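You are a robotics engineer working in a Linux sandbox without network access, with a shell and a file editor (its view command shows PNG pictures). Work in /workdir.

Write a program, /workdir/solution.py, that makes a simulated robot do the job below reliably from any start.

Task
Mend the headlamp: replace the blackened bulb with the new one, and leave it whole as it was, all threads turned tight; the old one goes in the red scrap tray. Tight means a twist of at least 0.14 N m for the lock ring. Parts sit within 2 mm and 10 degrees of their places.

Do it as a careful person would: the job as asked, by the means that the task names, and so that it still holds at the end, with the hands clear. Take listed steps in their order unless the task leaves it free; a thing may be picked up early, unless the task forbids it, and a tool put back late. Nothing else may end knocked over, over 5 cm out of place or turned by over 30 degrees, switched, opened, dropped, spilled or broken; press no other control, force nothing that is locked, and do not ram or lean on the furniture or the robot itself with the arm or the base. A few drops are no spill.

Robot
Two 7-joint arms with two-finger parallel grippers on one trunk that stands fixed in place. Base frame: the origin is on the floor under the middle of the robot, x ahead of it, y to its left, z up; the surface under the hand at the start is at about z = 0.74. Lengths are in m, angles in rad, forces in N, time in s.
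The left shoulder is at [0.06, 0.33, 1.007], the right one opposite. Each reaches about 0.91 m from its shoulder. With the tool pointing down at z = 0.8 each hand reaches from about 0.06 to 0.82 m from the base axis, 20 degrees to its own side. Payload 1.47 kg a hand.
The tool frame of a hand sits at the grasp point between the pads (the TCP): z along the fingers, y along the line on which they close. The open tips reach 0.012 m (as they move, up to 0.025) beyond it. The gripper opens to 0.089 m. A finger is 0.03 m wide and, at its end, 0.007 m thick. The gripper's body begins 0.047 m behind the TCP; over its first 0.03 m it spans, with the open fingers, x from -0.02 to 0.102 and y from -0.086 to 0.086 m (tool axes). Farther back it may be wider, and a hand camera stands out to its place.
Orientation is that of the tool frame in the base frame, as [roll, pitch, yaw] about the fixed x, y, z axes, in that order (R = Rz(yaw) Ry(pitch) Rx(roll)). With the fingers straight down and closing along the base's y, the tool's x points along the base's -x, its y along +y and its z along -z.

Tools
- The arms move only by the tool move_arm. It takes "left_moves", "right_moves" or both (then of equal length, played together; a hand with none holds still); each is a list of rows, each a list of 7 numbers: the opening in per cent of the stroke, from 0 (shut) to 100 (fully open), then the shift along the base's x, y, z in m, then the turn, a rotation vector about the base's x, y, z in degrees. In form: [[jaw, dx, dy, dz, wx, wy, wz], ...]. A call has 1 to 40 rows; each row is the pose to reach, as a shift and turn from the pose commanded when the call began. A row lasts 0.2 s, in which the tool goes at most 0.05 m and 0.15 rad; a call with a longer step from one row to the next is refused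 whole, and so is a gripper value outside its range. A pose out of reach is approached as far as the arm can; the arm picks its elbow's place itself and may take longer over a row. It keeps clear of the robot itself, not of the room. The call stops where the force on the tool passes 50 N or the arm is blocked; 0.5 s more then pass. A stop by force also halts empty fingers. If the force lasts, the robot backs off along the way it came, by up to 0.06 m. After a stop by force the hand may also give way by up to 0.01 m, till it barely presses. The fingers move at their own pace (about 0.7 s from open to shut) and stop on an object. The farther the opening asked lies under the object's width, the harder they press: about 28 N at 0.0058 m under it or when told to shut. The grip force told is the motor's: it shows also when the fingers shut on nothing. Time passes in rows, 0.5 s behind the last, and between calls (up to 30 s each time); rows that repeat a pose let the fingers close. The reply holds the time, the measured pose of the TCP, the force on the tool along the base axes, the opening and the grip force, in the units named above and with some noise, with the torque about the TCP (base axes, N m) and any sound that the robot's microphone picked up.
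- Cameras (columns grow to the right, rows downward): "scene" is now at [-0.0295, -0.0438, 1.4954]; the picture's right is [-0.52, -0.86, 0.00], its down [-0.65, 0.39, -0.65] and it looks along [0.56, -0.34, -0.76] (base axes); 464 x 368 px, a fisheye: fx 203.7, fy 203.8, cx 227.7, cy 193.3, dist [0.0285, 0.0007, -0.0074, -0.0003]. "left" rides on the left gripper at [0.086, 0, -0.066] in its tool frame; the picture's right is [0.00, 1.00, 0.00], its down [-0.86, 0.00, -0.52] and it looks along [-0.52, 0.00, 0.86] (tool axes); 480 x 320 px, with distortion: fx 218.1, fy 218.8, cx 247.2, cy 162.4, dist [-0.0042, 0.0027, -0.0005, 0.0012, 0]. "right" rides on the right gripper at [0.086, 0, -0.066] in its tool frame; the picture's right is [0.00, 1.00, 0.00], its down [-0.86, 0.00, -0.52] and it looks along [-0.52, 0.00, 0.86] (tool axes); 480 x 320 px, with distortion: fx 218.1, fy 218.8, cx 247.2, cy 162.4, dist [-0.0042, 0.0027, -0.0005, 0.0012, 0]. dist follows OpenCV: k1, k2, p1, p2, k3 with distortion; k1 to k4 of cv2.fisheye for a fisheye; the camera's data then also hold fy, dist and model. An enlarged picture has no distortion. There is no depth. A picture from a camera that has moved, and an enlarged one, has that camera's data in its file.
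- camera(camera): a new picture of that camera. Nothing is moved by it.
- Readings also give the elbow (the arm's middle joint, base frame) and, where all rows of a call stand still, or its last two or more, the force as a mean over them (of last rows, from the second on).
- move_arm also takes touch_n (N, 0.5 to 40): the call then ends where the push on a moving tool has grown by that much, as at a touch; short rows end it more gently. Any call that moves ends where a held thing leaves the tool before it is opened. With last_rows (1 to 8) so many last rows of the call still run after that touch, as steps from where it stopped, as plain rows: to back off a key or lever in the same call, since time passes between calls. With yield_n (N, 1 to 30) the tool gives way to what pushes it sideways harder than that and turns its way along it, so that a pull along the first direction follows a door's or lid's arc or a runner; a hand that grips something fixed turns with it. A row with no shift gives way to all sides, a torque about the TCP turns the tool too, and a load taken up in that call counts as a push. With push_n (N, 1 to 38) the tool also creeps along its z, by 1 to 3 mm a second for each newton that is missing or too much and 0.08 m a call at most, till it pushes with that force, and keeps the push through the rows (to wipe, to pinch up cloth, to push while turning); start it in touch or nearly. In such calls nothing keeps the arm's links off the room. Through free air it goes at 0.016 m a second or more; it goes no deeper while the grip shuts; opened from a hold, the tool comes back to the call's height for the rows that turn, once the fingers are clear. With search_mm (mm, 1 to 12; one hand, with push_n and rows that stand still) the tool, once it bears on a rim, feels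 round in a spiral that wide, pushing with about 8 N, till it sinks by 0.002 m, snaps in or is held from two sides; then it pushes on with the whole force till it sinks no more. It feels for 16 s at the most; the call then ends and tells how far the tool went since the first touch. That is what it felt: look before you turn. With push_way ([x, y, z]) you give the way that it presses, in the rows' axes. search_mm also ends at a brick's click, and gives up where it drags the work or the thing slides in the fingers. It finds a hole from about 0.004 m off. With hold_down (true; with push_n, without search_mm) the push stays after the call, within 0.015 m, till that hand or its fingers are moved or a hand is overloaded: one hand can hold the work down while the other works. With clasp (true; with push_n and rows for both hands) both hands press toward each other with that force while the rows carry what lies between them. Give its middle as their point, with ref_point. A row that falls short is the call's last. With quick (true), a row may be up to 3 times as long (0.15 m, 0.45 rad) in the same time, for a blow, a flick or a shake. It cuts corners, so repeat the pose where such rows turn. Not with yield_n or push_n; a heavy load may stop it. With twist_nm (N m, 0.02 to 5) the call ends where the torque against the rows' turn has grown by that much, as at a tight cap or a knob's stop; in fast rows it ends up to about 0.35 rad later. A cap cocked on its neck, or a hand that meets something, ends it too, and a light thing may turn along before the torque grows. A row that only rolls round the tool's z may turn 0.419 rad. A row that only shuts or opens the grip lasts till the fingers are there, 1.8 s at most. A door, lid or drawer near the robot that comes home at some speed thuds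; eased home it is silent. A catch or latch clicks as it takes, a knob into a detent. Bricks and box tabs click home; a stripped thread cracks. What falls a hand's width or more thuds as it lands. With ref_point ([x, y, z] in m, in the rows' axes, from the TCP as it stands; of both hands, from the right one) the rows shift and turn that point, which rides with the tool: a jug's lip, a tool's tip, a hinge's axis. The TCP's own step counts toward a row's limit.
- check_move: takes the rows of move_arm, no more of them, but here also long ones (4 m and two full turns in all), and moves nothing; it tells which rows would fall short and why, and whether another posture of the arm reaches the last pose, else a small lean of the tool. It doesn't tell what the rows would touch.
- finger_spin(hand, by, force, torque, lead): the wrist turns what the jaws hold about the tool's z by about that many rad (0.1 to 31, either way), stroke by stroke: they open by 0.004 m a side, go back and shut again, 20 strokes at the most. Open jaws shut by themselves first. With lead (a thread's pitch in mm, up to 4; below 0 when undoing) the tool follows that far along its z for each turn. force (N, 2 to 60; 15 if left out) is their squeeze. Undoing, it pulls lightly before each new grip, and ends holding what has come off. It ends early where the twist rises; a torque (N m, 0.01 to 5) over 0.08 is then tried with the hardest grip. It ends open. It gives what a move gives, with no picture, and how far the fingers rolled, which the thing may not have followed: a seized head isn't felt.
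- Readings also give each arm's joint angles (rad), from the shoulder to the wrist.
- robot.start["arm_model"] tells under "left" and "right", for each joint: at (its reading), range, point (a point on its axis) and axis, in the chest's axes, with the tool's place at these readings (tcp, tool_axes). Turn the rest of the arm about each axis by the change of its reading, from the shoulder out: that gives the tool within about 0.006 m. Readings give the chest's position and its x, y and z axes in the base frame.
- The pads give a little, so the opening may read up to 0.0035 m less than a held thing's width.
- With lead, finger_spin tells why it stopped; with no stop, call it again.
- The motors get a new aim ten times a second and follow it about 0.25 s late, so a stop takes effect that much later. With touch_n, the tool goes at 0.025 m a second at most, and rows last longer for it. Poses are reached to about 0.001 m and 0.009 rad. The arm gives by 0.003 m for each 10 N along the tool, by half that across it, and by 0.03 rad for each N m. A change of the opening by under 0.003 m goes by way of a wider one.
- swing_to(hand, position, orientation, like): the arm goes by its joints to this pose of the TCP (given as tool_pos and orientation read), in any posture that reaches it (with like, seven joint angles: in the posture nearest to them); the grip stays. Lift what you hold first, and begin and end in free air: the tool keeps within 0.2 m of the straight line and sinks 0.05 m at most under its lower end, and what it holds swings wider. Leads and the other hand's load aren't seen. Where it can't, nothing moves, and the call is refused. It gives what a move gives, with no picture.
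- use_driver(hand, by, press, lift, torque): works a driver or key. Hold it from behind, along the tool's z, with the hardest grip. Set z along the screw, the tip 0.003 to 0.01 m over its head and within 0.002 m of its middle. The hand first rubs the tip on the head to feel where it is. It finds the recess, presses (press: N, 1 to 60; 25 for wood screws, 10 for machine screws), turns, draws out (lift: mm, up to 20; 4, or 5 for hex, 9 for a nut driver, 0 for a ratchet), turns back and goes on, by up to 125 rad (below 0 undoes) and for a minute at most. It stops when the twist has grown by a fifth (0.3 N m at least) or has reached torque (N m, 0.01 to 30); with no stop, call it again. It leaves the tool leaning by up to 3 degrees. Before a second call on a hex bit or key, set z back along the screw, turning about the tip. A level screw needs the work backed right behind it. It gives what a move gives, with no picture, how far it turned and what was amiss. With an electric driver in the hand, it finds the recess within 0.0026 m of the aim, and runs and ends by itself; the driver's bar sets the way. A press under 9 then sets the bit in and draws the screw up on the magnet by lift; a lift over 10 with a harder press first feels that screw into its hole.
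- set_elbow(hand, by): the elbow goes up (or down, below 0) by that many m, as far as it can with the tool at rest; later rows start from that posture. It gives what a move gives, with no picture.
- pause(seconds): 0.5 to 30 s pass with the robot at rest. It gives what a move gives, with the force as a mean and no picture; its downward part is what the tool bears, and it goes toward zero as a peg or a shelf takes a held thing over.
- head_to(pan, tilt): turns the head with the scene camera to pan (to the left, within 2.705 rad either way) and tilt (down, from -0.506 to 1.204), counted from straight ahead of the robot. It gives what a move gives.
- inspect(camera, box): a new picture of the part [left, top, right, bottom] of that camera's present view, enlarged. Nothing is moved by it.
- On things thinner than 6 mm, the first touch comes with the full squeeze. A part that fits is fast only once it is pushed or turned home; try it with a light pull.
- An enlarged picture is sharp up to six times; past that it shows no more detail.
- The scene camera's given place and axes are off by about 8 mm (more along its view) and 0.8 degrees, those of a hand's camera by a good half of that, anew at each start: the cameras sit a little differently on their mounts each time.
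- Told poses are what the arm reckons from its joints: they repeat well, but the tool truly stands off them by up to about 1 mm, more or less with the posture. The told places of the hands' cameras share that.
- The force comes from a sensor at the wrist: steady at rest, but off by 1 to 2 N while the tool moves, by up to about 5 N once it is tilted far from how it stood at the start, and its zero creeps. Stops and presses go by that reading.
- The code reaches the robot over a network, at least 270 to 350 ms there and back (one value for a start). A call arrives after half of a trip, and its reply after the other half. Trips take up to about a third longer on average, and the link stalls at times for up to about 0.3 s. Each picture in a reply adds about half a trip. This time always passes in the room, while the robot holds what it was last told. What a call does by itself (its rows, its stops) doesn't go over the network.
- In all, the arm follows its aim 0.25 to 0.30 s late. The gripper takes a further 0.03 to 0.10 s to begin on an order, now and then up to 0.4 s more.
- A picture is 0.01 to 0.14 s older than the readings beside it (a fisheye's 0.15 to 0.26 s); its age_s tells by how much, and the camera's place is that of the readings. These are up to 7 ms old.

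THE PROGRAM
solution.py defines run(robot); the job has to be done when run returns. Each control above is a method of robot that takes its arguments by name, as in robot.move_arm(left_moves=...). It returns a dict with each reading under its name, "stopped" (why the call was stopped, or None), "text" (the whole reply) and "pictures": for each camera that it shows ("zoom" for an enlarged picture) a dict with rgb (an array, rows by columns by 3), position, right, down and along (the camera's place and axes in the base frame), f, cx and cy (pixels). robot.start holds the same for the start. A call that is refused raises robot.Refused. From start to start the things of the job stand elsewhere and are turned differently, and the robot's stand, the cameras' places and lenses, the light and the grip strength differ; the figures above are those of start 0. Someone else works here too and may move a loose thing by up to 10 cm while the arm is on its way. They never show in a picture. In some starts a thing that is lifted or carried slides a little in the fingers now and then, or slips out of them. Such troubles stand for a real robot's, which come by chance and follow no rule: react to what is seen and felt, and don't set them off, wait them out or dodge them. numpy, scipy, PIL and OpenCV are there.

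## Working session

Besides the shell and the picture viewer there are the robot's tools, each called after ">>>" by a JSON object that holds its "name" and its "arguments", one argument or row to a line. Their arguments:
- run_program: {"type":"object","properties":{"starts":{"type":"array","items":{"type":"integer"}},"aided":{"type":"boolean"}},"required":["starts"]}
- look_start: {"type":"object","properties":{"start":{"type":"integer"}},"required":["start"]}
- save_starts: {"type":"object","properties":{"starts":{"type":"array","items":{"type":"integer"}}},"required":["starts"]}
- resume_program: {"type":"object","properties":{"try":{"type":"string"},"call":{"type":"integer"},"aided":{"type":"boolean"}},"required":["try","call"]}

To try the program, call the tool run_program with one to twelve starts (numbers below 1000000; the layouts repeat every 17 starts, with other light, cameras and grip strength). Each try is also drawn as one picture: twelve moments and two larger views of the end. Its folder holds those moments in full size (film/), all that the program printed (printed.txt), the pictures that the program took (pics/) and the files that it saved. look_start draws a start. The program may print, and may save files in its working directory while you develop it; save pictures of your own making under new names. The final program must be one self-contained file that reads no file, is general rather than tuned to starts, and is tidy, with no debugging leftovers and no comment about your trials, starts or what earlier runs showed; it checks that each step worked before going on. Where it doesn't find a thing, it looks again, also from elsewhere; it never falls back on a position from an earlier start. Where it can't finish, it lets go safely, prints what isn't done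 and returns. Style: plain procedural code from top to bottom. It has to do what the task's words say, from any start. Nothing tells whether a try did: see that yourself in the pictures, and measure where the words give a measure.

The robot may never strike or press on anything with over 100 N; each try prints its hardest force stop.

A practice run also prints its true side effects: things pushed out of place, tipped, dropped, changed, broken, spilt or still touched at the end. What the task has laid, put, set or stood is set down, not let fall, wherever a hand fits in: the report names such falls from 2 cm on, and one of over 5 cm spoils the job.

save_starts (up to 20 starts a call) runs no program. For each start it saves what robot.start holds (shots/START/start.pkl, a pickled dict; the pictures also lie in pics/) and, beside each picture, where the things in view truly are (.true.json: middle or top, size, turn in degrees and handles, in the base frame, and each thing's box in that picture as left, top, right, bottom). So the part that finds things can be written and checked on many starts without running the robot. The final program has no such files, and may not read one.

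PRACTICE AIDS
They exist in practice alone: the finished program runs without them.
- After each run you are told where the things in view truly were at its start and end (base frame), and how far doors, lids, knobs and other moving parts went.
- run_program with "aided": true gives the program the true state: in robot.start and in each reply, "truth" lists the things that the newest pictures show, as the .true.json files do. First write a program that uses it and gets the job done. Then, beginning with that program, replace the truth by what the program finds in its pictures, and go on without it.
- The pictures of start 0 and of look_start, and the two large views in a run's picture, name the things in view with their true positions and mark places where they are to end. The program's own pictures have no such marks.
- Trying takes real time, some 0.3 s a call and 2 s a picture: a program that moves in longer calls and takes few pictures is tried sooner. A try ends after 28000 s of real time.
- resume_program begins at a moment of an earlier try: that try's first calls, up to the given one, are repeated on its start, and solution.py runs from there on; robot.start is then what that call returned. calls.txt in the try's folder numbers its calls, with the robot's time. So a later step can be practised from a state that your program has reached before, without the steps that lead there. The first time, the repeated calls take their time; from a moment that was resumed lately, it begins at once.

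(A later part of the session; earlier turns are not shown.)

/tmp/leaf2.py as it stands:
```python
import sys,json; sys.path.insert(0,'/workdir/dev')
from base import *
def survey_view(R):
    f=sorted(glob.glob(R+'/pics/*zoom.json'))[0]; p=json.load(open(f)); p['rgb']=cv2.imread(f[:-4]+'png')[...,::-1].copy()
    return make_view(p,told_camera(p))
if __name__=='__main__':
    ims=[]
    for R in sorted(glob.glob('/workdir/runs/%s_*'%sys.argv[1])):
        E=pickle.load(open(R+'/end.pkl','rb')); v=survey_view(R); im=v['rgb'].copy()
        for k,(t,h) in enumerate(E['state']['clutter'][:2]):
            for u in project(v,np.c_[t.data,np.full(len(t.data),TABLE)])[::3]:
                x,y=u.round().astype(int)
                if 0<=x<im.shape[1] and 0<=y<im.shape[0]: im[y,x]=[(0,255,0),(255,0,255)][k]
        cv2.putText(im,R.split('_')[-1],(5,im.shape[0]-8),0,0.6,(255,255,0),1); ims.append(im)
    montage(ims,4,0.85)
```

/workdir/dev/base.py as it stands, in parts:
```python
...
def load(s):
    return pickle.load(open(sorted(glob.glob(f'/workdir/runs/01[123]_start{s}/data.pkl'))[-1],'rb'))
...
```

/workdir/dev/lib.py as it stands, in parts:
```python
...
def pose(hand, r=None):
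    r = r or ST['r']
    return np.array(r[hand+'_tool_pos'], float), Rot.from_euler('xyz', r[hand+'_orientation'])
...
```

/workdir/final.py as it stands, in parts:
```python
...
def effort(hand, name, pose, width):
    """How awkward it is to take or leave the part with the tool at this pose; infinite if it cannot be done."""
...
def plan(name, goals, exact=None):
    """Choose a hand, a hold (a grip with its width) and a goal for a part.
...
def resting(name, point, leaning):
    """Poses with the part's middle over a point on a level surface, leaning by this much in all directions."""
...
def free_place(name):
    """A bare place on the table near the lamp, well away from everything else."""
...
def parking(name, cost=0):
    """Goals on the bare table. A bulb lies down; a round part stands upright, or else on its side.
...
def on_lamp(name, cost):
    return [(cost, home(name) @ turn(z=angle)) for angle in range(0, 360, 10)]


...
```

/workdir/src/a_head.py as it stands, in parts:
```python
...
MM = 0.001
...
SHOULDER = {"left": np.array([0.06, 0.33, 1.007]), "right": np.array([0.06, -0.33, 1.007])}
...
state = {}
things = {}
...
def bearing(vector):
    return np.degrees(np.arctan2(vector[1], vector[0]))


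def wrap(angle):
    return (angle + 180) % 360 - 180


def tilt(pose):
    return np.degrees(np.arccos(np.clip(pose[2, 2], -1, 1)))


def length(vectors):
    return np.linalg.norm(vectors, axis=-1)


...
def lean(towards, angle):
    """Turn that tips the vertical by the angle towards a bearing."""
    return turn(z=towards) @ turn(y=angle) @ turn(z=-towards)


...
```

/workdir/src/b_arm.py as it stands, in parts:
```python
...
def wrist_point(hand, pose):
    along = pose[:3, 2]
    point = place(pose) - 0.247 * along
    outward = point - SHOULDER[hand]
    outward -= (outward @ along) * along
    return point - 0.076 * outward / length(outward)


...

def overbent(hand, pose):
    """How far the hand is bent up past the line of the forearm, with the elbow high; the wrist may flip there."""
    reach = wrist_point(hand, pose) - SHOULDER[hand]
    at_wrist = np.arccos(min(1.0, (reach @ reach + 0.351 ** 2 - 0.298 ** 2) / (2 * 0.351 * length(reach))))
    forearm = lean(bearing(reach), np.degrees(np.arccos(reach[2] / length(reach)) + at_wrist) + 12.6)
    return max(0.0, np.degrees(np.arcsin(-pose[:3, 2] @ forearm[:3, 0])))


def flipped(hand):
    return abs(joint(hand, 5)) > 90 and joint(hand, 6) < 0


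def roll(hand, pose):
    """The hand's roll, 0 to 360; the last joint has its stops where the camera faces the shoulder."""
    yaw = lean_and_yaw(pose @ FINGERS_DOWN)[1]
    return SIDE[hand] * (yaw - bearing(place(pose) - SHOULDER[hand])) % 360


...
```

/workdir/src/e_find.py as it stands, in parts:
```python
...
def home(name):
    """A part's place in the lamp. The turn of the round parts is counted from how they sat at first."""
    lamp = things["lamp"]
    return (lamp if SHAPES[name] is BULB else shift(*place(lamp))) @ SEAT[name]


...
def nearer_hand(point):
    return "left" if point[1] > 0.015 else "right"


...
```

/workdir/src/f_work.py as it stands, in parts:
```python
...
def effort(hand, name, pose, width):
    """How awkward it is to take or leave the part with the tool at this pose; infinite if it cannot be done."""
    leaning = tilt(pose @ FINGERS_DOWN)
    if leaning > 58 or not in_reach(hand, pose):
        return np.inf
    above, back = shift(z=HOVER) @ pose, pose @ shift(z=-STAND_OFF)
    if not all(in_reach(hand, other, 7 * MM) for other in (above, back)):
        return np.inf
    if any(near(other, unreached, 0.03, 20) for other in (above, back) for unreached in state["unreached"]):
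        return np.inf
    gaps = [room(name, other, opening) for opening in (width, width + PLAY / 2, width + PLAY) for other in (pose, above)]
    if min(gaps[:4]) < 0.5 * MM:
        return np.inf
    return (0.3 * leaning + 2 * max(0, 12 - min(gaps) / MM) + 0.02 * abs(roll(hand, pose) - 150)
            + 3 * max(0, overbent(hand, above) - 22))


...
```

```bash
cd /workdir; cat src/e_find.py; cat dev/replan.py dev/resume.py dev/build.sh /tmp/f.sh
```

```text
# ---------------------------------------------------------------- what stands out in a picture

def disc(radius, thickness=-1):
    radius = int(radius)
    return cv2.circle(np.zeros((2 * radius + 1,) * 2, np.uint8), (radius, radius), radius, 1, thickness)


def pixels_per_mm(view):
    middle = on_level(view, np.array(view["rgb"].shape[1::-1]) / 2, TABLE + 0.04)[0]
    return view["f"] * MM / length(middle - place(view["camera"]))


def log_colours(view):
    return np.log(cv2.GaussianBlur(view["rgb"].astype(np.float32), (0, 0), 1.0) + 6)


def seen_in(view, image, points):
    """An image of the view's size, read where the points show; not a number where they do not."""
    pixels = project(view, points)
    return np.where(in_picture(view, pixels), sample(image, pixels), np.nan)


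def brass(view, points):
    """How much yellower than its surroundings a small patch at each point is, as a bulb's blades are."""
    scale, colours = pixels_per_mm(view), log_colours(view)
    small = cv2.morphologyEx(colours[..., :2].min(2) - colours[..., 2], cv2.MORPH_TOPHAT, disc(7 * scale)) ** 2
    image = cv2.GaussianBlur(small, (0, 0), 3.5 * scale) - 3.5 * cv2.GaussianBlur(small, (0, 0), 12 * scale)
    return seen_in(view, image, points)


def tones_round(view, points, radii, facing):
    """For each radius in mm, the tones on a circle round each point, darkest first."""
    tone = cv2.GaussianBlur(log_colours(view).mean(2), (0, 0), 2 * pixels_per_mm(view))
    circles = [circle(radius * MM, 0, 8)[:, :3] @ facing[:3, :3].T for radius in radii]
    return [np.sort([seen_in(view, tone, points + offset) for offset in offsets], 0) for offsets in circles]


def dark_patch(view, points):
    """How much darker than its surroundings a patch of the boot's size round each point is."""
    middle, rim, outside = tones_round(view, points, (8, 24, 46), view["camera"])
    return outside[:4].mean(0) - np.maximum(middle[-1], rim[4:].mean(0))


def pale_band(view, points):
    """How much paler than its hole and its surroundings a level band of the ring's size round each point is."""
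    hole, band, outside = tones_round(view, points, (4, 19, 42), np.eye(4))
    return band[1] - np.maximum(hole[4], outside[5])


def change(view, earlier, points):
    """How much the picture has changed round each point since an earlier one from the same place."""
    difference = log_colours(view) - log_colours(earlier)
    difference = length(difference - np.median(difference, axis=(0, 1)))
    return seen_in(view, cv2.GaussianBlur(difference, (0, 0), 10 * pixels_per_mm(view)), points)


def largest_patch(mask):
    """Pixels of the largest connected part of a mask."""
    _, labels = cv2.connectedComponents(cv2.morphologyEx(mask.astype(np.uint8), cv2.MORPH_OPEN, disc(1)))
    return np.argwhere(labels == 1 + np.bincount(labels.ravel(), minlength=2)[1:].argmax())[:, ::-1]


def tray_in(view):
    """Pose of the red tray's floor, with x along its length; None if the picture does not show it."""
    colours = log_colours(view)
    pixels = largest_patch(colours[..., 0] - colours[..., 1] > 0.7)
    if len(pixels) < 100:
        return None
    middle, size, angle = cv2.minAreaRect(on_level(view, pixels, TABLE + 0.02)[:, :2].astype(np.float32))
    return shift(*middle, TABLE + 0.004) @ turn(z=angle + 90 * (size[1] > size[0]))


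# Of each part: the width at which it is held, the height in its frame that the fingers must stay
# above, the measure by which it stands out in a picture, the height of that mark in its frame and
# over the table, and the support that a fit must have.
PARTS = {name: dict(zip(("shape", "width", "floor", "measure", "mark", "height", "support"), row)) for name, *row in [
    ("boot", BOOT, 0.030, 0.034, dark_patch, 0.026, 0.026, 0.45),
    ("ring", RING, 0.055, -0.0152, pale_band, -0.0076, 0.015, 0.36),
    ("old bulb", BULB, 0.018, 0.0, brass, 0.021, 0.04, 0.35),
    ("new bulb", BULB, 0.018, 0.0, brass, 0.021, 0.04, 0.35)]}
SHAPES = {"lamp": LAMP, "socket": SOCKET, "tray": TRAY, **{name: part["shape"] for name, part in PARTS.items()}}
SEAT = {"boot": shift(z=-20.7 * MM), "ring": shift(z=3.5 * MM),
        "old bulb": shift(z=-0.55 * MM), "new bulb": shift(z=-0.55 * MM)}


def mark(name, pose):
    return apply(pose, [0, 0, PARTS[name]["mark"]])


def home(name):
    """A part's place in the lamp. The turn of the round parts is counted from how they sat at first."""
    lamp = things["lamp"]
    return (lamp if SHAPES[name] is BULB else shift(*place(lamp))) @ SEAT[name]


def off_lamp(pose):
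    return length((pose - things["lamp"])[:2, 3]) > 0.1


def standing(but=()):
    """Shapes and poses of the things that are known and not in the hand."""
    return [(SHAPES[name], pose) for name, pose in things.items() if name != state["held"] and name not in but]


# ---------------------------------------------------------------- moving clear of things

def clearance(points, but=()):
    """The least distance of the points from the table and from what stands on it."""
    gaps = [points[:, 2].min() - TABLE - (0 if "lamp" in things else LAMP_HEIGHT)]
    gaps += [np.maximum(area.query(points[:, :2])[0], points[:, 2] - top).min() for area, top in state["clutter"]]
    gaps += [distance(shape, apply(inverse(pose), points)).min() for shape, pose in standing(but)]
    return min(gaps)


def hand_points(hand):
    """Points all over the hand and what it holds, in the tool frame."""
    points = gripper(round(float(reading(hand, "width")) / MM))["points"]
    if state["held"]:
        points = np.vstack([points, apply(state["in hand"], SHAPES[state["held"]]["points"])])
    return points


def head_for(hand, goal):
    """Move towards a pose, rising and drawing back on the way as far as is needed to pass everything."""
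    def drawn_back(pose, height):
        rise = max(0.0, height - pose[2, 3])
        inward = (SHOULDER[hand] - place(pose)) * [1, 1, 0]
        back = np.clip(stretch(hand, pose) - 0.42, 0, 0.6 * rise + 0.2 * (height - lowest))
        return shift(*back * inward / length(inward) + [0, 0, rise]) @ pose

    start, points = tool(hand), hand_points(hand)
    lowest = min(start[2, 3], goal[2, 3])
    wanted = min(0.02, 0.9 * clearance(apply(start, points)), 0.9 * clearance(apply(goal, points)))
    routes = []
    for height in lowest + np.arange(0, 0.25, 0.02):
        stops = [start, drawn_back(start, height), drawn_back(goal, height), goal]
        poses = [pose for a, b in zip(stops, stops[1:]) for pose in between(hand, a, b, 0.02)]
        routes.append((min(min(clearance(apply(pose, points)) - wanted, MAX_STRETCH + 0.012 - stretch(hand, pose))
                           for pose in poses), stops))
        if routes[-1][0] >= 0:
            break
    was_flipped = flipped(hand)
    for stop in max(routes, key=lambda route: route[0])[1][1:]:
        if near(tool(hand), stop, 2 * MM, 1) or flipped(hand) and not was_flipped:
            continue
        if move(hand, stop):
            raise Setback(f"the {hand} arm was stopped on its way")
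        if abs(joint(hand, 3)) > 26:
            robot.set_elbow(hand=hand, by=0.2)
            state["reply"] = robot.pause(seconds=0.5)


def swing_wrist_back(hand):
    """Undo a flip of the wrist, in the free air at the place of rest."""
    pose = rest_pose(hand)
    head_for(hand, hand_pose(hand, place(pose), roll(hand, tool(hand))))
    try:
        robot.swing_to(hand=hand, position=place(pose).tolist(), like=USUAL_POSTURE,
                       orientation=Rotation.from_matrix(pose[:3, :3]).as_euler("xyz").tolist())
    except robot.Refused:
        print(f"The {hand} wrist cannot be swung back, and works on as it is.")
    state["reply"] = robot.pause(seconds=0.5)


def travel(hand, goal):
    for tries_left in (2, 1, 0):
        if flipped(hand) and tries_left:
            swing_wrist_back(hand)
        head_for(hand, goal)
        if near(tool(hand), goal, 8 * MM, 3) and not (flipped(hand) and tries_left):
            return
    state["unreached"].append(goal)
    raise Setback(f"the {hand} arm fell short of its goal")


def near(pose, other, far, angle):
    return length(place(pose) - place(other)) < far and length(rotation_vector(pose @ inverse(other))) < angle


def rest_pose(hand):
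    return hand_pose(hand, np.array([0.40, 0.50 * SIDE[hand], 1.03]), 45)


def rest(hand):
    if not near(tool(hand), rest_pose(hand), 0.01, 5):
        travel(hand, rest_pose(hand))


def rest_both():
    for hand in SIDE:
        rest(hand)


def use_hand(hand):
    """Bring the other hand out of the way. On first use, find the camera's true place from the fingers."""
    rest("right" if hand == "left" else "left")
    state["hand"] = hand
    for y in (0.25, 0.35, 0.15):
        if hand in state["calibrated"]:
            return
        travel(hand, hand_pose(hand, np.array([0.40, y * SIDE[hand], 0.97]), 45))
        views = [hand_view(hand, apply(tool(hand), [0, way * 0.05, -0.005]), 0.036) for way in (1, -1)]
        offset, support = finger_offset([dict(view, camera=state["mount"][hand]) for view in views])
        if support > 0.35:
            state["mount"][hand] = inverse(offset) @ state["mount"][hand]
            state["calibrated"].add(hand)


def nearer_hand(point):
    return "left" if point[1] > 0.015 else "right"


# ---------------------------------------------------------------- looking for things

def survey():
    """Map the table from the head's camera: the tray, the leaflet, and whatever else stands there."""
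    rest_both()
    robot.head_to(pan=0.0, tilt=0.85)
    state["lens"]["scene"] = robot.camera(camera="scene")["pictures"]["scene"]
    view = head_view([0.55, 0.0, TABLE], 1.7)
    xs, ys = np.arange(0.2, 1.45, 0.005), span(0.7, 0.005)
    cells = grid(xs, ys, [TABLE]).reshape(len(xs), len(ys), 3)
    colours = sample(log_colours(view), project(view, cells))
    colours -= np.median(colours[20:110, 70:210], axis=(0, 1))
    tone = colours.mean(2)
    columns, rows = largest_patch(tone > 0.42).T
    corners = cv2.boxPoints(cv2.minAreaRect(project(view, cells[rows, columns]).astype(np.float32)))
    paper = cv2.fillConvexPoly(np.zeros(view["rgb"].shape[:2], np.uint8), corners.round().astype(np.int32), 1)
    state["coloured"] = cells[length(colours - tone[..., None]) > 0.2]
    state["leaflet"] = cKDTree(cells[sample(paper, project(view, cells)) > 0][:, :2])
    state["clutter"] = [(state["leaflet"], TABLE + 0.28)]
    things["tray"] = tray_in(view)
    if things["tray"] is None:
        del things["tray"]
        raise GiveUp("the scrap tray is not in sight")


def note_clutter():
    """Coloured things other than the lamp and the tray count as obstacles."""
    cells = state["coloured"]
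    other = (abs(cells - place(things["lamp"]))[:, :2].max(1) > 0.135) & (length(cells - place(things["tray"])) > 0.125)
    state["clutter"].append((cKDTree(cells[other, :2]), TABLE + 0.05))


def off_leaflet(points):
    return state["leaflet"].query(points[..., :2], distance_upper_bound=0.03)[0] > 0.025


def unclaimed(name, points):
    """Which points belong neither to the leaflet nor to another part that looks the same."""
    twins = [mark(other, pose) for other, pose in things.items() if other != name and SHAPES[other] is SHAPES[name]]
    return np.all([off_leaflet(points)] + [length((points - twin)[:, :2]) > 0.035 for twin in twins], axis=0)


def peaks(points, measures, count):
    """The points, well apart, at which the measures from several pictures are highest."""
    scores = np.nan_to_num(np.fmax.reduce(measures))
    for _ in range(count):
        spot = points[scores.argmax()]
        scores *= length(points - spot) > 0.08
        yield spot


def spots_from_head(name):
    """Where the head's camera sees something like the part, then where things have changed since its first look."""
    rest_both()
    height = TABLE + (PARTS[name]["height"] if "lamp" in things else 0.12)
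    points = grid(np.arange(0.21, 0.9, 0.003), np.arange(-0.5, 0.6, 0.003), [height])
    points = points[unclaimed(name, points)]
    views = [head_view([x, y, TABLE], 4) for x, y in grid([0.42, 0.74], [-0.28, 0.05, 0.38])]
    first = state.setdefault("first look", views)
    for spot in peaks(points, [PARTS[name]["measure"](view, points) for view in views], 3):
        yield spot, True
    if first is not views:
        for spot in peaks(points, [change(view, earlier, points) for view, earlier in zip(views, first)], 6):
            yield spot, SHAPES[name] is BULB


def viewpoint(hand, point, rolled):
    """A free pose with this roll from which the hand's camera looks straight at a point."""
    points = gripper(round(STROKE / MM))["points"]
    choices = grid(np.arange(0, 50, 3), [0.21, 0.24, 0.27, 0.3])
    for leaning, far in choices[np.argsort(choices @ [1, 300], kind="stable")]:
        pose = hand_pose(hand, point, rolled, leaning)
        camera = pose @ state["mount"][hand]
        pose = shift(*point - apply(camera, [0, 0, far])) @ pose
        if in_reach(hand, pose) and clearance(apply(pose, points)) > 0.025:
            return pose
    return None


def wide_view(hand, point):
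    """A picture of a point's surroundings, with the hand's own fingers painted out."""
    view = hand_view(hand, point, 0.14)
    view["rgb"] = view["rgb"].copy()
    points = gripper(round(float(reading(hand, "width")) / MM))["points"]
    for way in (1, -1):
        finger = points[(points[:, 2] > -48 * MM) & (abs(points[:, 0]) < 0.02) & (way * points[:, 1] > 0)]
        hull = cv2.convexHull(project(view, apply(tool(hand), finger)).astype(np.int32))
        cv2.fillConvexPoly(view["rgb"], hull, np.median(view["rgb"], axis=(0, 1)).tolist())
    return view


def views_round(name, spot, hunt):
    """Close pictures of a spot from three sides. When hunting, it moves to what looks most like the part."""
    hand = nearer_hand(spot)
    use_hand(hand)
    heights = TABLE + np.arange(0.005 if "lamp" in things else 0.11, LAMP_HEIGHT, 0.003)
    points = grid(spot[0] + span(0.13, 0.003), spot[1] + span(0.13, 0.003), heights)
    points = points[unclaimed(name, points)]
    views, votes = [], -0.002 * length(points - spot)
    for rolled in (50, 145, 240)[::1 if roll(hand, tool(hand)) < 145 else -1]:
        pose = viewpoint(hand, spot, rolled)
        if pose is not None:
            travel(hand, pose)
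            if state["opening"][hand] < STROKE:
                set_opening(hand, STROKE)
            if hunt:
                scores = np.nan_to_num(PARTS[name]["measure"](wide_view(hand, spot), points))
                votes = votes + np.sqrt(np.maximum(scores, 0))
                spot = points[votes.argmax()]
            views.append(hand_view(hand, spot, 0.055))
    return views, spot


def recognise(name, guesses, views):
    """Fit a part to pictures from guesses of its axis. Returns pose and support."""
    others = standing(but=[name])
    if SHAPES[name] is not BULB:
        return locate(SHAPES[name], guesses, views, 28 * MM, [28, 28, 28, 8, 8, 1], others)
    pose, _ = locate(BULB_BODY, guesses, views, 9 * MM, [9, 9, 9, 8, 8, 1], others)
    return locate(BULB, [pose @ turn(z=angle) for angle in range(0, 360, 6)], views, 3 * MM, [5] * 6, others)


def possible(name, pose, slack):
    """Whether a part can have this pose: not below its seat, nor sunk into the lamp or the table."""
    if "lamp" not in things:
        return True
    if length((pose - things["lamp"])[:2, 3]) < 0.012:
        return (pose - home(name))[2, 3] > -slack
    points = apply(pose, SHAPES[name]["points"])
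    return min(points[:, 2].min() - TABLE, distance(LAMP, apply(inverse(things["lamp"]), points)).min()) > -slack


def bulb_name(pose, views):
    """Which bulb this is, by how much darker its glass is than the pictures are on the whole."""
    glass = apply(pose, grid([-4, 4], [-4, 4], range(-36, -19, 2)) * MM)
    tones = [log_colours(view).max(2) for view in views]
    darkness = [np.median(tone) - np.median(sample(tone, project(view, glass))) for view, tone in zip(views, tones)]
    return "old bulb" if np.median(darkness) > 0.52 else "new bulb"


def examine(name, spot, hunt):
    """The part's pose if it is at this spot, upright or lying any other way; else None."""
    views, spot = views_round(name, spot, hunt)
    upright = [shift(z=rise) for rise in span(16 * MM, 8 * MM)]
    overturned = [pose @ turn(y=180) for pose in upright if name == "ring"]
    leaning = [lean(towards, angle) for angle in range(12, 181, 12)
               for towards in np.linspace(0, 360, 1 + int(30 * np.sin(np.radians(angle))), endpoint=False)]
    best, most = None, PARTS[name]["support"]
    for attitudes in overturned, upright, leaning:
        guesses = [shift(*spot) @ attitude @ shift(z=-PARTS[name]["mark"]) for attitude in attitudes]
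        guesses = [guess for guess in guesses if possible(name, guess, (14 if SHAPES[name] is BULB else 30) * MM)]
        if guesses and len(views) > 1:
            pose, support = recognise(name, guesses, views)
            if support > most and off_leaflet(place(pose)) and possible(name, pose, 5 * MM):
                best, most = pose, support
                if tilt(pose) < 3 and support > 1.3 * PARTS[name]["support"]:
                    break
    in_doubt = best is not None and SHAPES[name] is BULB and state["bulb has fallen"] and tilt(best) > 40
    if in_doubt and bulb_name(best, views) != name:
        things[bulb_name(best, views)] = best
        return None
    return best


def places_to_look(name, expected):
    """Spots where a part may be, the likeliest first, each with whether to hunt round it."""
    if expected is not None:
        if SHAPES[name] is not BULB or not off_lamp(expected):
            yield mark(name, expected), False
        yield mark(name, expected), True
    yield from spots_from_head(name)
    middle = things["lamp"][:2, 3] if "lamp" in things else [0.6, 0.0]
    for x, y in sorted(grid([-0.32, -0.1, 0.12], [-0.33, -0.11, 0.11, 0.33]).tolist(), key=length):
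        yield np.array([middle[0] + x, middle[1] + y, TABLE + 0.04]), True


def find(name):
    for spot, hunt in places_to_look(name, things.get(name)):
        pose = examine(name, spot, hunt)
        if pose is not None:
            if SHAPES[name] is not BULB and name in things:
                pose = pose @ turn(z=lean_and_yaw(things[name])[1] - lean_and_yaw(pose)[1])
            things[name] = pose
            state["seen"].add(name)
            return
    raise GiveUp(f"the {name} cannot be found")


def look_at_tray():
    """Measure the tray's pose with a hand's camera."""
    hand = nearer_hand(place(things["tray"]))
    use_hand(hand)
    for rolled in sorted((50, 145, 240), key=lambda rolled: abs(rolled - roll(hand, tool(hand)))):
        pose = viewpoint(hand, place(things["tray"]), rolled)
        if pose is not None:
            travel(hand, pose)
            tray = tray_in(hand_view(hand, place(things["tray"]), 0.2))
            if tray is not None:
                things["tray"] = tray
                return
    raise Setback("the scrap tray is not where it was")


def glance(hand, name, guesses, half, slack):
    """Fit a thing in one picture from where the hand is. Returns pose and support."""
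    view = hand_view(hand, apply(guesses[0], SHAPES[name]["points"].mean(0)), 0.042)
    others = standing(but=[name]) + [(gripper(round(float(reading(hand, "width")) / MM), True), tool(hand))]
    if state["held"] not in (None, name):
        others.append((SHAPES[state["held"]], tool(hand) @ state["in hand"]))
    return locate(SHAPES[name], guesses, [view], half, slack, others)
import sys,re; sys.path.insert(0,'/tmp'); sys.path.insert(0,'/workdir/dev')
import base; from base import *
from leaf2 import survey_view
np.set_printoptions(precision=0)
class Rb:
    def head_to(s,**a): pass
    def camera(s,**a): return {'pictures':{'scene':None}}
class Done(Exception): pass
base.robot=Rb(); base.rest_both=lambda:None
_plan=base.plan
def P(p): return '%s t%.0f@%.0f y%.0f'%(place(p)*1000,tilt(p),bearing(p[:3,2]),lean_and_yaw(p)[1])
def plan2(name,goals,exact=None):
    h,(held,w),g=_plan(name,goals,exact); raise Done(h,things[name]@held@FINGERS_DOWN,g)
base.plan=plan2
for R in sys.argv[1:]:
    v=survey_view(R); base.head_view=lambda *a:v; state['lens']={}; survey(); leaf=state['leaflet']
    L=open(R+'/log.txt').read().split('\n'); fitted=False; last=None
    for i,l in enumerate(L):
        m=re.search(r'c(\d+) > plan (.*)',l)
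        if not m or m.group(1)==last: continue
        last=m.group(1); name=m.group(2); fitted|=name=='new bulb'
        S=pickle.load(open(R+'/snap_%03d.pkl'%int(m.group(1)),'rb')); things.clear(); things.update(S['things']); state.update(S['state'])
        state['leaflet']=leaf; state['clutter'][0]=(leaf,TABLE+0.28)
        try: {'old bulb':scrap_old_bulb,'new bulb':fit_new_bulb,'ring':fit_ring if fitted else lambda:put_aside('ring'),'boot':fit_boot if fitted else lambda:put_aside('boot')}[name]()
        except Done as d:
            h,t,g=d.args; o=re.search(r'plan (\w+) tool .*?tilt ([\d.]+)@\S+ yaw (\S+) .*goal \[(.*?)\] tilt ([\d.]+)@(\S+)',L[i+1])
            same=o and o.group(1)==h and abs(float(o.group(2))-tilt(t))<1 and abs(wrap(float(o.group(3))-lean_and_yaw(t)[1]))<21 and length(np.array(o.group(4).split(),float)-place(g)*1000)<15
            if not same: print(R[-11:],int(R.split('start')[1])%17,name,'\n  old',L[i+1][17:].replace('tilt ','t'),'\n  new',h,P(t),'goal',P(g),flush=True)
        except Setback as e: print(R,name,'NO PLAN',flush=True)
# usage: resume.py RUN SNAP BODYFILE -> builds solution.py that restores the snapshot and runs body()
import sys,pickle,base64,zlib,json,subprocess,numpy as np
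run,snap,body=sys.argv[1:4]
S=pickle.load(open(f'/workdir/{run}/{snap}.pkl','rb')); S['state'].pop('head',None)
import glob
lens={}
from PIL import Image
for h in ('left','right','scene'):
    f=sorted(glob.glob(f'/workdir/{run}/pics/*_{h}.json'))[-1 if h=='scene' else 0]
    p=json.load(open(f)); p={k:np.array(v) if isinstance(v,list) else v for k,v in p.items()}; p['rgb']=np.zeros_like(np.array(Image.open(f[:-5]+'.png').convert('RGB'))); lens[h]=p
S['state']['lens']=lens
txt=f'''
import base64,zlib
def _run(r):
    global robot
    robot=r; S=_pickle.loads(zlib.decompress(base64.b64decode({base64.b64encode(zlib.compress(pickle.dumps(S)))!r})))
    things.update(S['things']); state.update(S['state']); r.r.camera(camera='left'); state['reply']=r.r.pause(seconds=0.5)
    body()
'''+open(body).read()
open('/tmp/res.py','w').write(txt); subprocess.run(['/workdir/dev/build.sh','/tmp/res.py'])
#!/bin/bash
cd /workdir; cat src/*.py > final.py
if [ "$1" = final ]; then cp final.py solution.py; else cat final.py dev/tail.py $1 > solution.py; fi
python3 -c "import ast;ast.parse(open('/workdir/solution.py').read())" && python3 -c "import sys;sys.path.insert(0,'/workdir');import solution" && wc -l final.py
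sed 's/tilt /t/; s/stopped in row/STOP/' | cut -c1-${1:-170}
```

```bash
cd /workdir; cp -r src /tmp/src_v7; python3 - <<'E'
import re
p='src/b_arm.py'; s=open(p).read()
a=s.index('def overbent'); b=s.index('def flipped')
s=s[:a]+'''def strain(hand, pose):
    """How far the hand is among the poses where the wrist may flip: in line with the forearm, or bent up past it."""
    reach = wrist_point(hand, pose) - SHOULDER[hand]
    at_wrist = np.arccos(min(1.0, (reach @ reach + 0.351 ** 2 - 0.298 ** 2) / (2 * 0.351 * length(reach))))
    forearm = lean(bearing(reach), np.degrees(np.arccos(reach[2] / length(reach)) + at_wrist) + 12.6)
    down, aside = np.degrees(np.arcsin(pose[:3, 2] @ forearm[:3, :2]))
    return max(0.0, -down - 22) + 3 * max(0.0, 20 - np.hypot(max(0.0, down), aside))


'''+s[b:]
open(p,'w').write(s)
p='src/f_work.py'; s=open(p).read()
s=s.replace('''    return (0.3 * leaning + 2 * max(0, 12 - min(gaps) / MM) + 0.02 * abs(roll(hand, pose) - 150)
            + 3 * max(0, overbent(hand, above) - 22))
''','''    return (0.3 * leaning + 2 * max(0, 12 - min(gaps) / MM) + 0.02 * abs(roll(hand, pose) - 150)
            + 3 * max(strain(hand, pose), strain(hand, above)))
''')
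open(p,'w').write(s)
E
grep -n overbent src/* dev/*.py; dev/build.sh; cat dev/base.py; ls runs | tail -50 | tr '\n' ' '; cat dev/t_plan.py
```

```text
1441 final.py
import glob,pickle,sys,time,os
PARTS=[p for p in sorted(glob.glob('/workdir/src/*.py'))]
exec(compile(''.join(open(p).read() for p in PARTS),'all','exec'))
np.set_printoptions(precision=3,suppress=True,linewidth=200)
def load(s):
    return pickle.load(open(sorted(glob.glob(f'/workdir/runs/01[123]_start{s}/data.pkl'))[-1],'rb'))
def V(d,fix=np.eye(4)):
    return make_view({'rgb':d['rgb'],'f':d['f'],'cx':d['centre'][0],'cy':d['centre'][1]},d['camera']@fix)
def montage(ims,cols,scale=1,out='/tmp/m.png'):
    ims=[cv2.resize(i,None,fx=scale,fy=scale,interpolation=cv2.INTER_AREA if scale<1 else cv2.INTER_CUBIC) for i in ims]
    H=max(i.shape[0] for i in ims);W=max(i.shape[1] for i in ims);R=(len(ims)+cols-1)//cols
    M=np.zeros((R*H,cols*W,3),np.uint8)
    for k,i in enumerate(ims):
        if i.ndim==2: i=np.dstack([i]*3)
        M[k//cols*H:k//cols*H+i.shape[0],k%cols*W:k%cols*W+i.shape[1]]=i
    cv2.imwrite(out,M[...,::-1])
def dots(v,P,im=None,scale=1,col=(0,255,0)):
    im=cv2.resize(v['rgb'],None,fx=scale,fy=scale,interpolation=cv2.INTER_CUBIC) if im is None else im
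    for u in project(v,P): cv2.circle(im,tuple(np.round(((u+0.5)*scale-0.5)*16).astype(int).tolist()),12,col,-1,cv2.LINE_AA,4)
    return im
def calib(D):
    M=D['mount']['left']
    vs=[V(dict(d,camera=M)) for d in D['fingers']]
    off,sc=finger_offset(vs)
    return inverse(M)@inverse(off)@M, vs, off
036_start11 036_start12 036_start13 036_start2 036_start3 036_start4 036_start5 036_start6 036_start7 036_start8 037_start11 037_start12 037_start14 037_start15 037_start16 037_start18 037_start19 037_start2 037_start20 037_start3 037_start5 037_start8 038_start15 038_start19 038_start21 038_start22 038_start23 038_start24 038_start25 038_start27 038_start28 038_start29 038_start30 038_start5 039_start102 039_start111 039_start64 039_start65 039_start67 039_start69 039_start72 039_start73 039_start79 039_start85 039_start90 039_start94 040_start111 041_start22 042_start22 043_start22 import sys; sys.path.insert(0,'/workdir/dev')
from base import *
np.set_printoptions(precision=0)
rng=np.random.default_rng(int(sys.argv[1])); N=int(sys.argv[2])
runs=sorted(glob.glob('/workdir/runs/035_*')); bad=0
for it in range(N):
    R=runs[rng.integers(len(runs))]; L=open(R+'/log.txt').read().split('\n')
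    name=['ring','boot','new bulb'][it%3]
    c=[int(l.split()[1][1:]) for l in L if '> plan '+name in l][-1]
    S=pickle.load(open(R+'/snap_%03d.pkl'%c,'rb')); things.clear(); things.update(S['things']); state.update(S['state'])
    ang={'ring':[180,180,90,0],'boot':[180,90,90,0],'new bulb':[79]}[name]; ang=ang[rng.integers(len(ang))]
    while 1:
        pt=things['lamp'][:2,3]+[rng.uniform(-0.4,0.05),rng.uniform(-0.3,0.3)]
        g=list(resting(name,np.r_[pt,TABLE],ang)); P=g[rng.integers(len(g))]
        if clearance(apply(shift(z=0.004)@P,SHAPES[name]['points']),but=[name])>0.0035: break
    things[name]=P; out=[]; ok=False; t=time.time()
    for k in range(6):
        try: hand,(held,w),goal=plan(name,on_lamp(name,{'ring':60,'boot':20}.get(name,40))+parking(name,150),home(name))
        except Setback as e: out.append('NO'); break
        out.append('%s l%.0f>%.0f w%.0f t%.0f@%.0f'%(hand[0],tilt(things[name]@held@FINGERS_DOWN),tilt(goal@held@FINGERS_DOWN),w*1000,tilt(goal),bearing(goal[:3,2])))
        if not off_lamp(goal): ok=True; break
        things[name]=goal
    bad+=not ok
    print('ok ' if ok else 'BAD',name[-4:],'y%.2f'%things['lamp'][1,3],pt*1000,'t%d@%.0f'%(ang,bearing(P[:3,2])),' | '.join(out),'%.0fs'%(time.time()-t),flush=True)
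print(bad,'of',N)
```

```bash
cd /workdir; time python3 dev/replan.py runs/039_* 2>&1 | tail -40
```

```text
real	6m35.481s
user	6m33.221s
sys	0m0.871s
```

```bash
cd /workdir; time python3 dev/t_plan.py 1 30 2>&1 | cut -c1-200
```

```text
ok  ring y0.05 [400.   4.] t90@140 r l55>35 w55 t0@0 | l l0>0 w55 t0@0 11s
ok  boot y0.10 [444. 129.] t0@0 l l0>0 w30 t0@0 2s
ok  bulb y-0.05 [ 465. -270.] t79@80 l l44>35 w18 t0@0 5s
ok  ring y-0.05 [386. -58.] t0@0 r l0>0 w55 t0@0 2s
ok  boot y0.05 [ 384. -154.] t90@-140 l l55>35 w30 t0@0 | l l0>0 w30 t0@0 10s
ok  bulb y0.05 [ 492. -181.] t79@120 r l54>25 w18 t0@0 4s
ok  ring y0.05 [536. 300.] t180@-0 l l35>55 w55 t90@-140 | r l55>35 w55 t0@0 | l l0>0 w55 t0@0 15s
ok  boot y0.05 [498.  25.] t180@-100 r l45>45 w63 t90@140 | r l45>45 w30 t0@0 | l l0>0 w30 t0@0 23s
ok  bulb y-0.05 [549. 161.] t79@-40 l l24>55 w18 t0@0 3s
ok  ring y0.05 [490. 201.] t0@0 l l0>0 w55 t0@0 2s
ok  boot y-0.05 [568. 122.] t90@40 l l48>45 w30 t0@0 | r l0>0 w30 t0@0 9s
ok  bulb y-0.05 [297. 163.] t79@120 r l34>45 w18 t0@0 6s
ok  ring y-0.05 [263.  37.] t0@0 r l0>0 w55 t0@0 3s
ok  boot y0.15 [387. -22.] t90@60 l l55>35 w30 t0@0 | l l0>0 w30 t0@0 12s
ok  bulb y0.15 [622. 427.] t79@100 l l54>25 w18 t0@0 4s
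ok  ring y-0.05 [477. 187.] t180@20 r l35>55 w55 t90@100 | l l55>35 w55 t0@0 | r l0>0 w55 t0@0 29s
ok  boot y0.05 [271. 154.] t90@-120 r l55>35 w30 t0@0 | l l0>0 w30 t0@0 13s
ok  bulb y0.05 [632. 281.] t79@-60 l l34>45 w18 t0@0 5s
ok  ring y-0.05 [371. 111.] t90@80 l l55>35 w55 t0@0 | r l0>0 w55 t0@0 13s
ok  boot y0.05 [288. 245.] t0@0 l l0>0 w30 t0@0 3s
ok  bulb y0.05 [429. -60.] t79@-80 r l54>25 w18 t0@0 7s
ok  ring y-0.05 [ 341. -113.] t90@180 r l55>35 w55 t0@0 | r l0>0 w55 t0@0 16s
ok  boot y-0.05 [ 450. -287.] t90@180 l l55>35 w30 t0@0 | r l0>0 w30 t0@0 10s
ok  bulb y-0.05 [431.  86.] t79@80 l l54>25 w18 t0@0 6s
ok  ring y0.15 [455. 370.] t90@-140 l l55>35 w55 t0@0 | l l0>0 w55 t0@0 9s
ok  boot y0.05 [414.  75.] t180@40 r l35>55 w63 t90@140 | r l55>35 w30 t0@0 | l l0>0 w30 t0@0 26s
ok  bulb y-0.05 [ 708. -204.] t79@-40 r l4>4 w18 t79@160 | r l34>45 w18 t0@0 8s
ok  ring y-0.05 [ 293. -195.] t180@120 r l35>55 w55 t90@100 | l l55>35 w55 t0@0 | r l0>0 w55 t0@0 27s
ok  boot y0.15 [318.  76.] t180@-40 r l35>55 w63 t90@140 | r l55>35 w30 t0@0 | l l0>0 w30 t0@0 26s
ok  bulb y-0.05 [525. 153.] t79@140 r l54>25 w18 t0@0 5s
0 of 30
real	5m15.873s
user	5m13.774s
sys	0m0.122s
```

```bash
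cd /workdir; cat > /tmp/t_head.py <<'E'
import sys; sys.path.insert(0,'/workdir/dev')
from base import *
np.set_printoptions(precision=0)
name=sys.argv[1]
for R in sys.argv[2:]:
    L=open(R+'/log.txt').read().split('\n')
    c=[int(l.split()[1][1:]) for l in L if '> plan '+name in l][-1]
    S=pickle.load(open(R+'/snap_%03d.pkl'%c,'rb')); things.clear(); things.update(S['things']); state.update(S['state'])
    pt=free_place(name); inward=bearing(SHOULDER[nearer_hand(pt)]-pt); out=[]
    Ps=sorted([(round(wrap(bearing(P[:3,2])-inward)),i,P) for i,P in enumerate(resting(name,pt,79 if 'bulb' in name else 90))],key=lambda t:t[0]); last=-999
    for rel,i,P in Ps:
        if rel-last<30: continue
        last=rel
        things[name]=P
        try: hand,(held,w),goal=plan(name,on_lamp(name,{'ring':60,'boot':20}.get(name,40))+(parking(name,150) if 'bulb' not in name else []),home(name))
        except Setback: out.append('%d:NO'%rel); continue
        out.append('%d:%s%.0f/%.0f%s'%(rel,hand[0],effort(hand,name,P@held,w)+effort(hand,name,goal@held,w),strain(hand,P@held)+strain(hand,goal@held),'' if tilt(goal)<5 else 'x'))
    print('y%.2f'%things['lamp'][1,3],pt[:2]*1000,' '.join(out),flush=True)
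E
(python3 /tmp/t_head.py "new bulb" runs/039_start{85,102,94,111,73,90,79,65,67,72,69,64} > /tmp/h1.txt &  python3 /tmp/t_head.py ring runs/039_start{85,94,73,79} > /tmp/h2.txt; wait); cat /tmp/h1.txt /tmp/h2.txt
```

```text
y-0.05 [390. -30.] -162:l67/0 -122:r68/0 -82:r63/0 -42:l68/0 -2:l69/0 38:l62/0 78:r67/0 118:l63/0 158:l68/0
y-0.05 [390. -30.] -162:l67/0 -122:r66/0 -82:r63/0 -42:l68/0 -2:l69/0 38:l62/0 78:r66/0 118:l63/0 158:l68/0
y0.05 [570. 230.] -169:l61/0 -129:l72/0 -89:l63/0 -49:l65/0 -9:r68/0 31:r67/0 71:l63/0 111:r65/0 151:l72/0
y0.05 [490. -90.] -169:l64/0 -129:r62/0 -89:r69/0 -49:r68/0 -9:l63/0 31:l62/0 71:r67/0 111:r68/0 151:r63/0
y-0.05 [500.  80.] -170:r62/0 -130:l66/0 -90:l68/0 -50:l67/0 -10:r63/0 30:l67/0 70:l63/0 110:l69/0 150:r64/0
y-0.05 [420. -50.] -178:l68/0 -138:l67/0 -98:r67/0 -58:l67/0 -18:l68/0 22:l69/0 62:l62/0 102:l67/0 142:r62/0
y0.15 [480. 240.] -168:NO -128:l62/0 -88:l62/0 -48:l63/0 -8:r69/0 32:r67/0 72:l62/0 112:r65/0 152:r71/0
y-0.05 [500.  80.] -170:r62/0 -130:l66/0 -90:l68/0 -50:l67/0 -10:r63/0 30:l67/0 70:l63/0 110:l69/0 150:r64/0
y0.10 [610. 310.] -178:l70/0 -138:l63/0 -98:l62/0 -58:l63/0 -18:l69/0 22:r65/0 62:l62/0 102:l66/0 142:l60/0
y0.10 [590. 290.] -176:l70/0 -136:l63/0 -96:l62/0 -56:l63/0 -16:l69/0 24:r67/0 64:l62/0 104:r65/0 144:l67/0
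y-0.05 [480. 100.] -171:l61/0 -131:l68/0 -91:l68/0 -51:l67/0 -11:r63/0 29:l65/0 69:l69/0 109:l67/0 149:l60/0
y0.00 [ 480. -260.] -169:r61/0 -129:l67/0 -89:r69/0 -49:l67/0 -9:l68/0 31:r65/0 71:r67/0 111:r68/0 151:r62/0
y-0.05 [480.  40.] -165:r6/0x -125:l52/0 -85:l51/0 -45:r51/0 -5:r52/0 35:l51/0 75:l52/0 115:l53/0 155:r63/0
y0.05 [460.  70.] -167:r67/0 -127:l65/0 -87:l52/0 -47:l51/0 -7:r53/0 33:r52/0 73:l53/0 113:l60/0 153:r51/0
y-0.05 [ 520. -200.] -176:l7/0x -136:l64/0 -96:r53/0 -56:l52/0 -16:l53/0 24:l64/0 64:r51/0 104:r64/0 144:r6/0x
y0.15 [570. 330.] -180:l69/0 -140:l68/0 -100:l51/0 -60:l51/0 -20:l103/13 20:r66/0 60:l52/0 100:l67/0 140:l7/0x
```

```bash
cd /workdir; cat /tmp/body.py; ls runs/043_start22 | tr '\n' ' '; echo; grep -n -i "swing\|refus" runs/043_start22/calls.txt runs/043_start22/log.txt | cut -c1-400 | head; cat dev/tail.py
```

```text
def body():
    state.setdefault("bulb has fallen",True); state["upset"]=False; state["unreached"]=[]
    state["opening"]["left"]=0.0; state["held"]="new bulb"; state["hand"]="left"; state["in hand"]=inverse(shift(z=-HOVER)@tool("left"))@things["new bulb"]
    travel("left", tool_for(home("new bulb"), HOVER))
    measure_in_hand("left")
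    recover("left")
    state["seen"].discard("new bulb")
    work_on("new bulb", fit_new_bulb, lambda: seated("new bulb"))
    stand_clear()
calls.txt end.pkl film film.png fit_006_bulb.jpg fit_006_bulb.pkl fit_010_bulb.jpg fit_010_bulb.pkl fit_027_body.pkl fit_027_bulb.jpg fit_027_bulb.pkl fit_030_bulb.jpg fit_030_bulb.pkl fit_114_bulb.jpg fit_114_bulb.pkl fit_138_body.pkl fit_138_bulb.jpg fit_138_bulb.pkl fit_141_bulb.jpg fit_141_bulb.pkl fit_192_bulb.jpg fit_192_bulb.pkl fit_218_body.pkl fit_218_bulb.jpg fit_218_bulb.pkl fit_224_bulb.jpg fit_224_bulb.pkl fit_240_bulb.jpg fit_240_bulb.pkl fit_241_socket.jpg fit_241_socket.pkl fit_246_bulb.jpg fit_246_bulb.pkl fit_261_body.pkl fit_261_bulb.jpg fit_261_bulb.pkl log.txt pics printed.txt snap_006.pkl snap_010.pkl snap_017.pkl snap_027.pkl snap_065.pkl snap_094.pkl snap_114.pkl snap_121.pkl snap_138.pkl snap_175.pkl snap_192.pkl snap_199.pkl snap_218.pkl snap_241.pkl snap_248.pkl solution.py 
runs/043_start22/calls.txt:385:385 975.6 s swing_to
runs/043_start22/calls.txt:459:459 1142.7 s swing_to


# ================= dev logging
import time as _time, pickle as _pickle, traceback as _tb
_log=None; _n=[0]
np.set_printoptions(precision=1,suppress=True,linewidth=200)
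def L(*a):
    global _log
    if _log is None: _log=open('log.txt','w')
    print('%6.1f c%d'%(state['reply']['time'],_n[0]),*a,file=_log); _log.flush()
def P(p):
    r,y=lean_and_yaw(p); return '%s tilt %.1f@%.0f yaw %.1f'%(place(p)*1000,tilt(p),bearing(p[:3,2]),y)
class _R:
    def __init__(s,r): s.r=r; s.start=r.start; s.Refused=r.Refused
    def __getattr__(s,k):
        def f(**a):
            _n[0]+=1; x=getattr(s.r,k)(**a)
            if k in('move_arm','pause','finger_spin','set_elbow','swing_to'):
                h='left' if 'left_moves' in a else 'right' if 'right_moves' in a else a.get('hand',state['hand']); state['reply']=x; T=tool(h)
                t=x['text']; heard=t[t.index('heard'):].split('\n')[0][:60] if 'heard' in t else ''
                L('   ',h[0],len(a.get(h+'_moves',[])),{q:v for q,v in a.items() if 'moves' not in q} or '',P(T@FINGERS_DOWN),'q3 %.0f q5 %.0f q6 %.0f q7 %.0f roll %.0f st %.0f w %.1f'%(*np.degrees(reading(h,'joint angles')[[2,4,5,6]]),roll(h,T),stretch(h,T)*1000,reading(h,'width')*1000),'F',reading(h,'contact_force'),'Mz %.3f'%reading(h,'wrist_torque')[2],x['stopped'] or '',heard,'SHORT' if 'as far as the arm' in t and k!='set_elbow' else '')
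            return x
        return f
_locate=locate
def locate(shape,guesses,views,half,slack,others=()):
    t=_time.time(); pose,sup=_locate(shape,guesses,views,half,slack,others)
    nm={id(v):k for k,v in SHAPES.items()}.get(id(shape),'body').split()[-1]
    L('LOCATE',nm,len(guesses),len(views),P(pose),'sup %.2f'%sup,('moved %s %s'%((place(pose)-place(guesses[0]))*1000,rotation_vector(pose@inverse(guesses[0])))) if len(views)==1 else '','%.1fs'%(_time.time()-t))
    ims=[]
    for v in views:
        im=v['rgb'].copy()
        for u in project(v,apply(pose,outline(shape,pose,v,others)[:,:3])): cv2.circle(im,tuple(np.clip(np.round(u*16),-9999,99999).astype(int).tolist()),8,(0,255,0),-1,cv2.LINE_AA,4)
        ims.append(im)
    if nm!='body':
        cv2.imwrite('fit_%03d_%s.jpg'%(_n[0],nm),np.hstack([cv2.resize(i,(480,320)) for i in ims])[...,::-1])
    ids={id(v):k for k,v in SHAPES.items()}
    _pickle.dump(dict(shape=nm,guesses=guesses,views=[{k:v[k] for k in('camera','f','centre','rgb')} for v in views],half=half,slack=slack,pose=pose,sup=sup,others=[(ids.get(id(s),s if s['field'] is None else None),p) for s,p in others]),open('fit_%03d_%s.pkl'%(_n[0],nm),'wb'))
    return pose,sup
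def _wrap(k):
    f=globals()[k]
    def g(*a,**kw):
        t=_time.time(); L('>',k,*[x for x in a if isinstance(x,(str,int,float))])
        if k in('plan','lower','find','work_on','recover','tighten'): _pickle.dump(dict(things=things,state={q:v for q,v in state.items() if q not in('reply','lens')}),open('snap_%03d.pkl'%_n[0],'wb'))
        try: x=f(*a,**kw)
        except (Setback,GiveUp) as e:
            L('!!',k,e); raise
        if k=='plan': L('  plan',x[0],'tool',P(things[a[0]]@x[1][0]@FINGERS_DOWN),'slant %.0f w %.0f'%(tilt(x[1][0]@FINGERS_DOWN),x[1][1]*1000),'goal',P(x[2]),'%.1fs'%(_time.time()-t))
        if k=='look_at_tray': L('  tray',P(things['tray']))
        if k in('bear','snug'): L('  ->',x)
        if k=='lower': L('  over %.1f'%(x*1000))
        if k=='finger_offset': L('  cal',place(x[0])*1000,round(x[1],2))
        if k=='measure_in_hand': L('  in hand',P(FINGERS_DOWN@state['in hand']))
        return x
    globals()[k]=g
for _k in 'plan grasp lift lower release find examine recover finger_offset measure_in_hand wind_back work_on tighten unscrew feel_in bear snug look_at_tray'.split():
    if _k in globals(): _wrap(_k)
_run=run
def run(r):
    try: _run(_R(r))
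    except Exception:
        L(_tb.format_exc()); raise
    finally:
        for k,p in things.items(): L('END',k,P(p))
        _pickle.dump(dict(things=things,state={k:v for k,v in state.items() if k not in('reply',)}),open('end.pkl','wb'))
```

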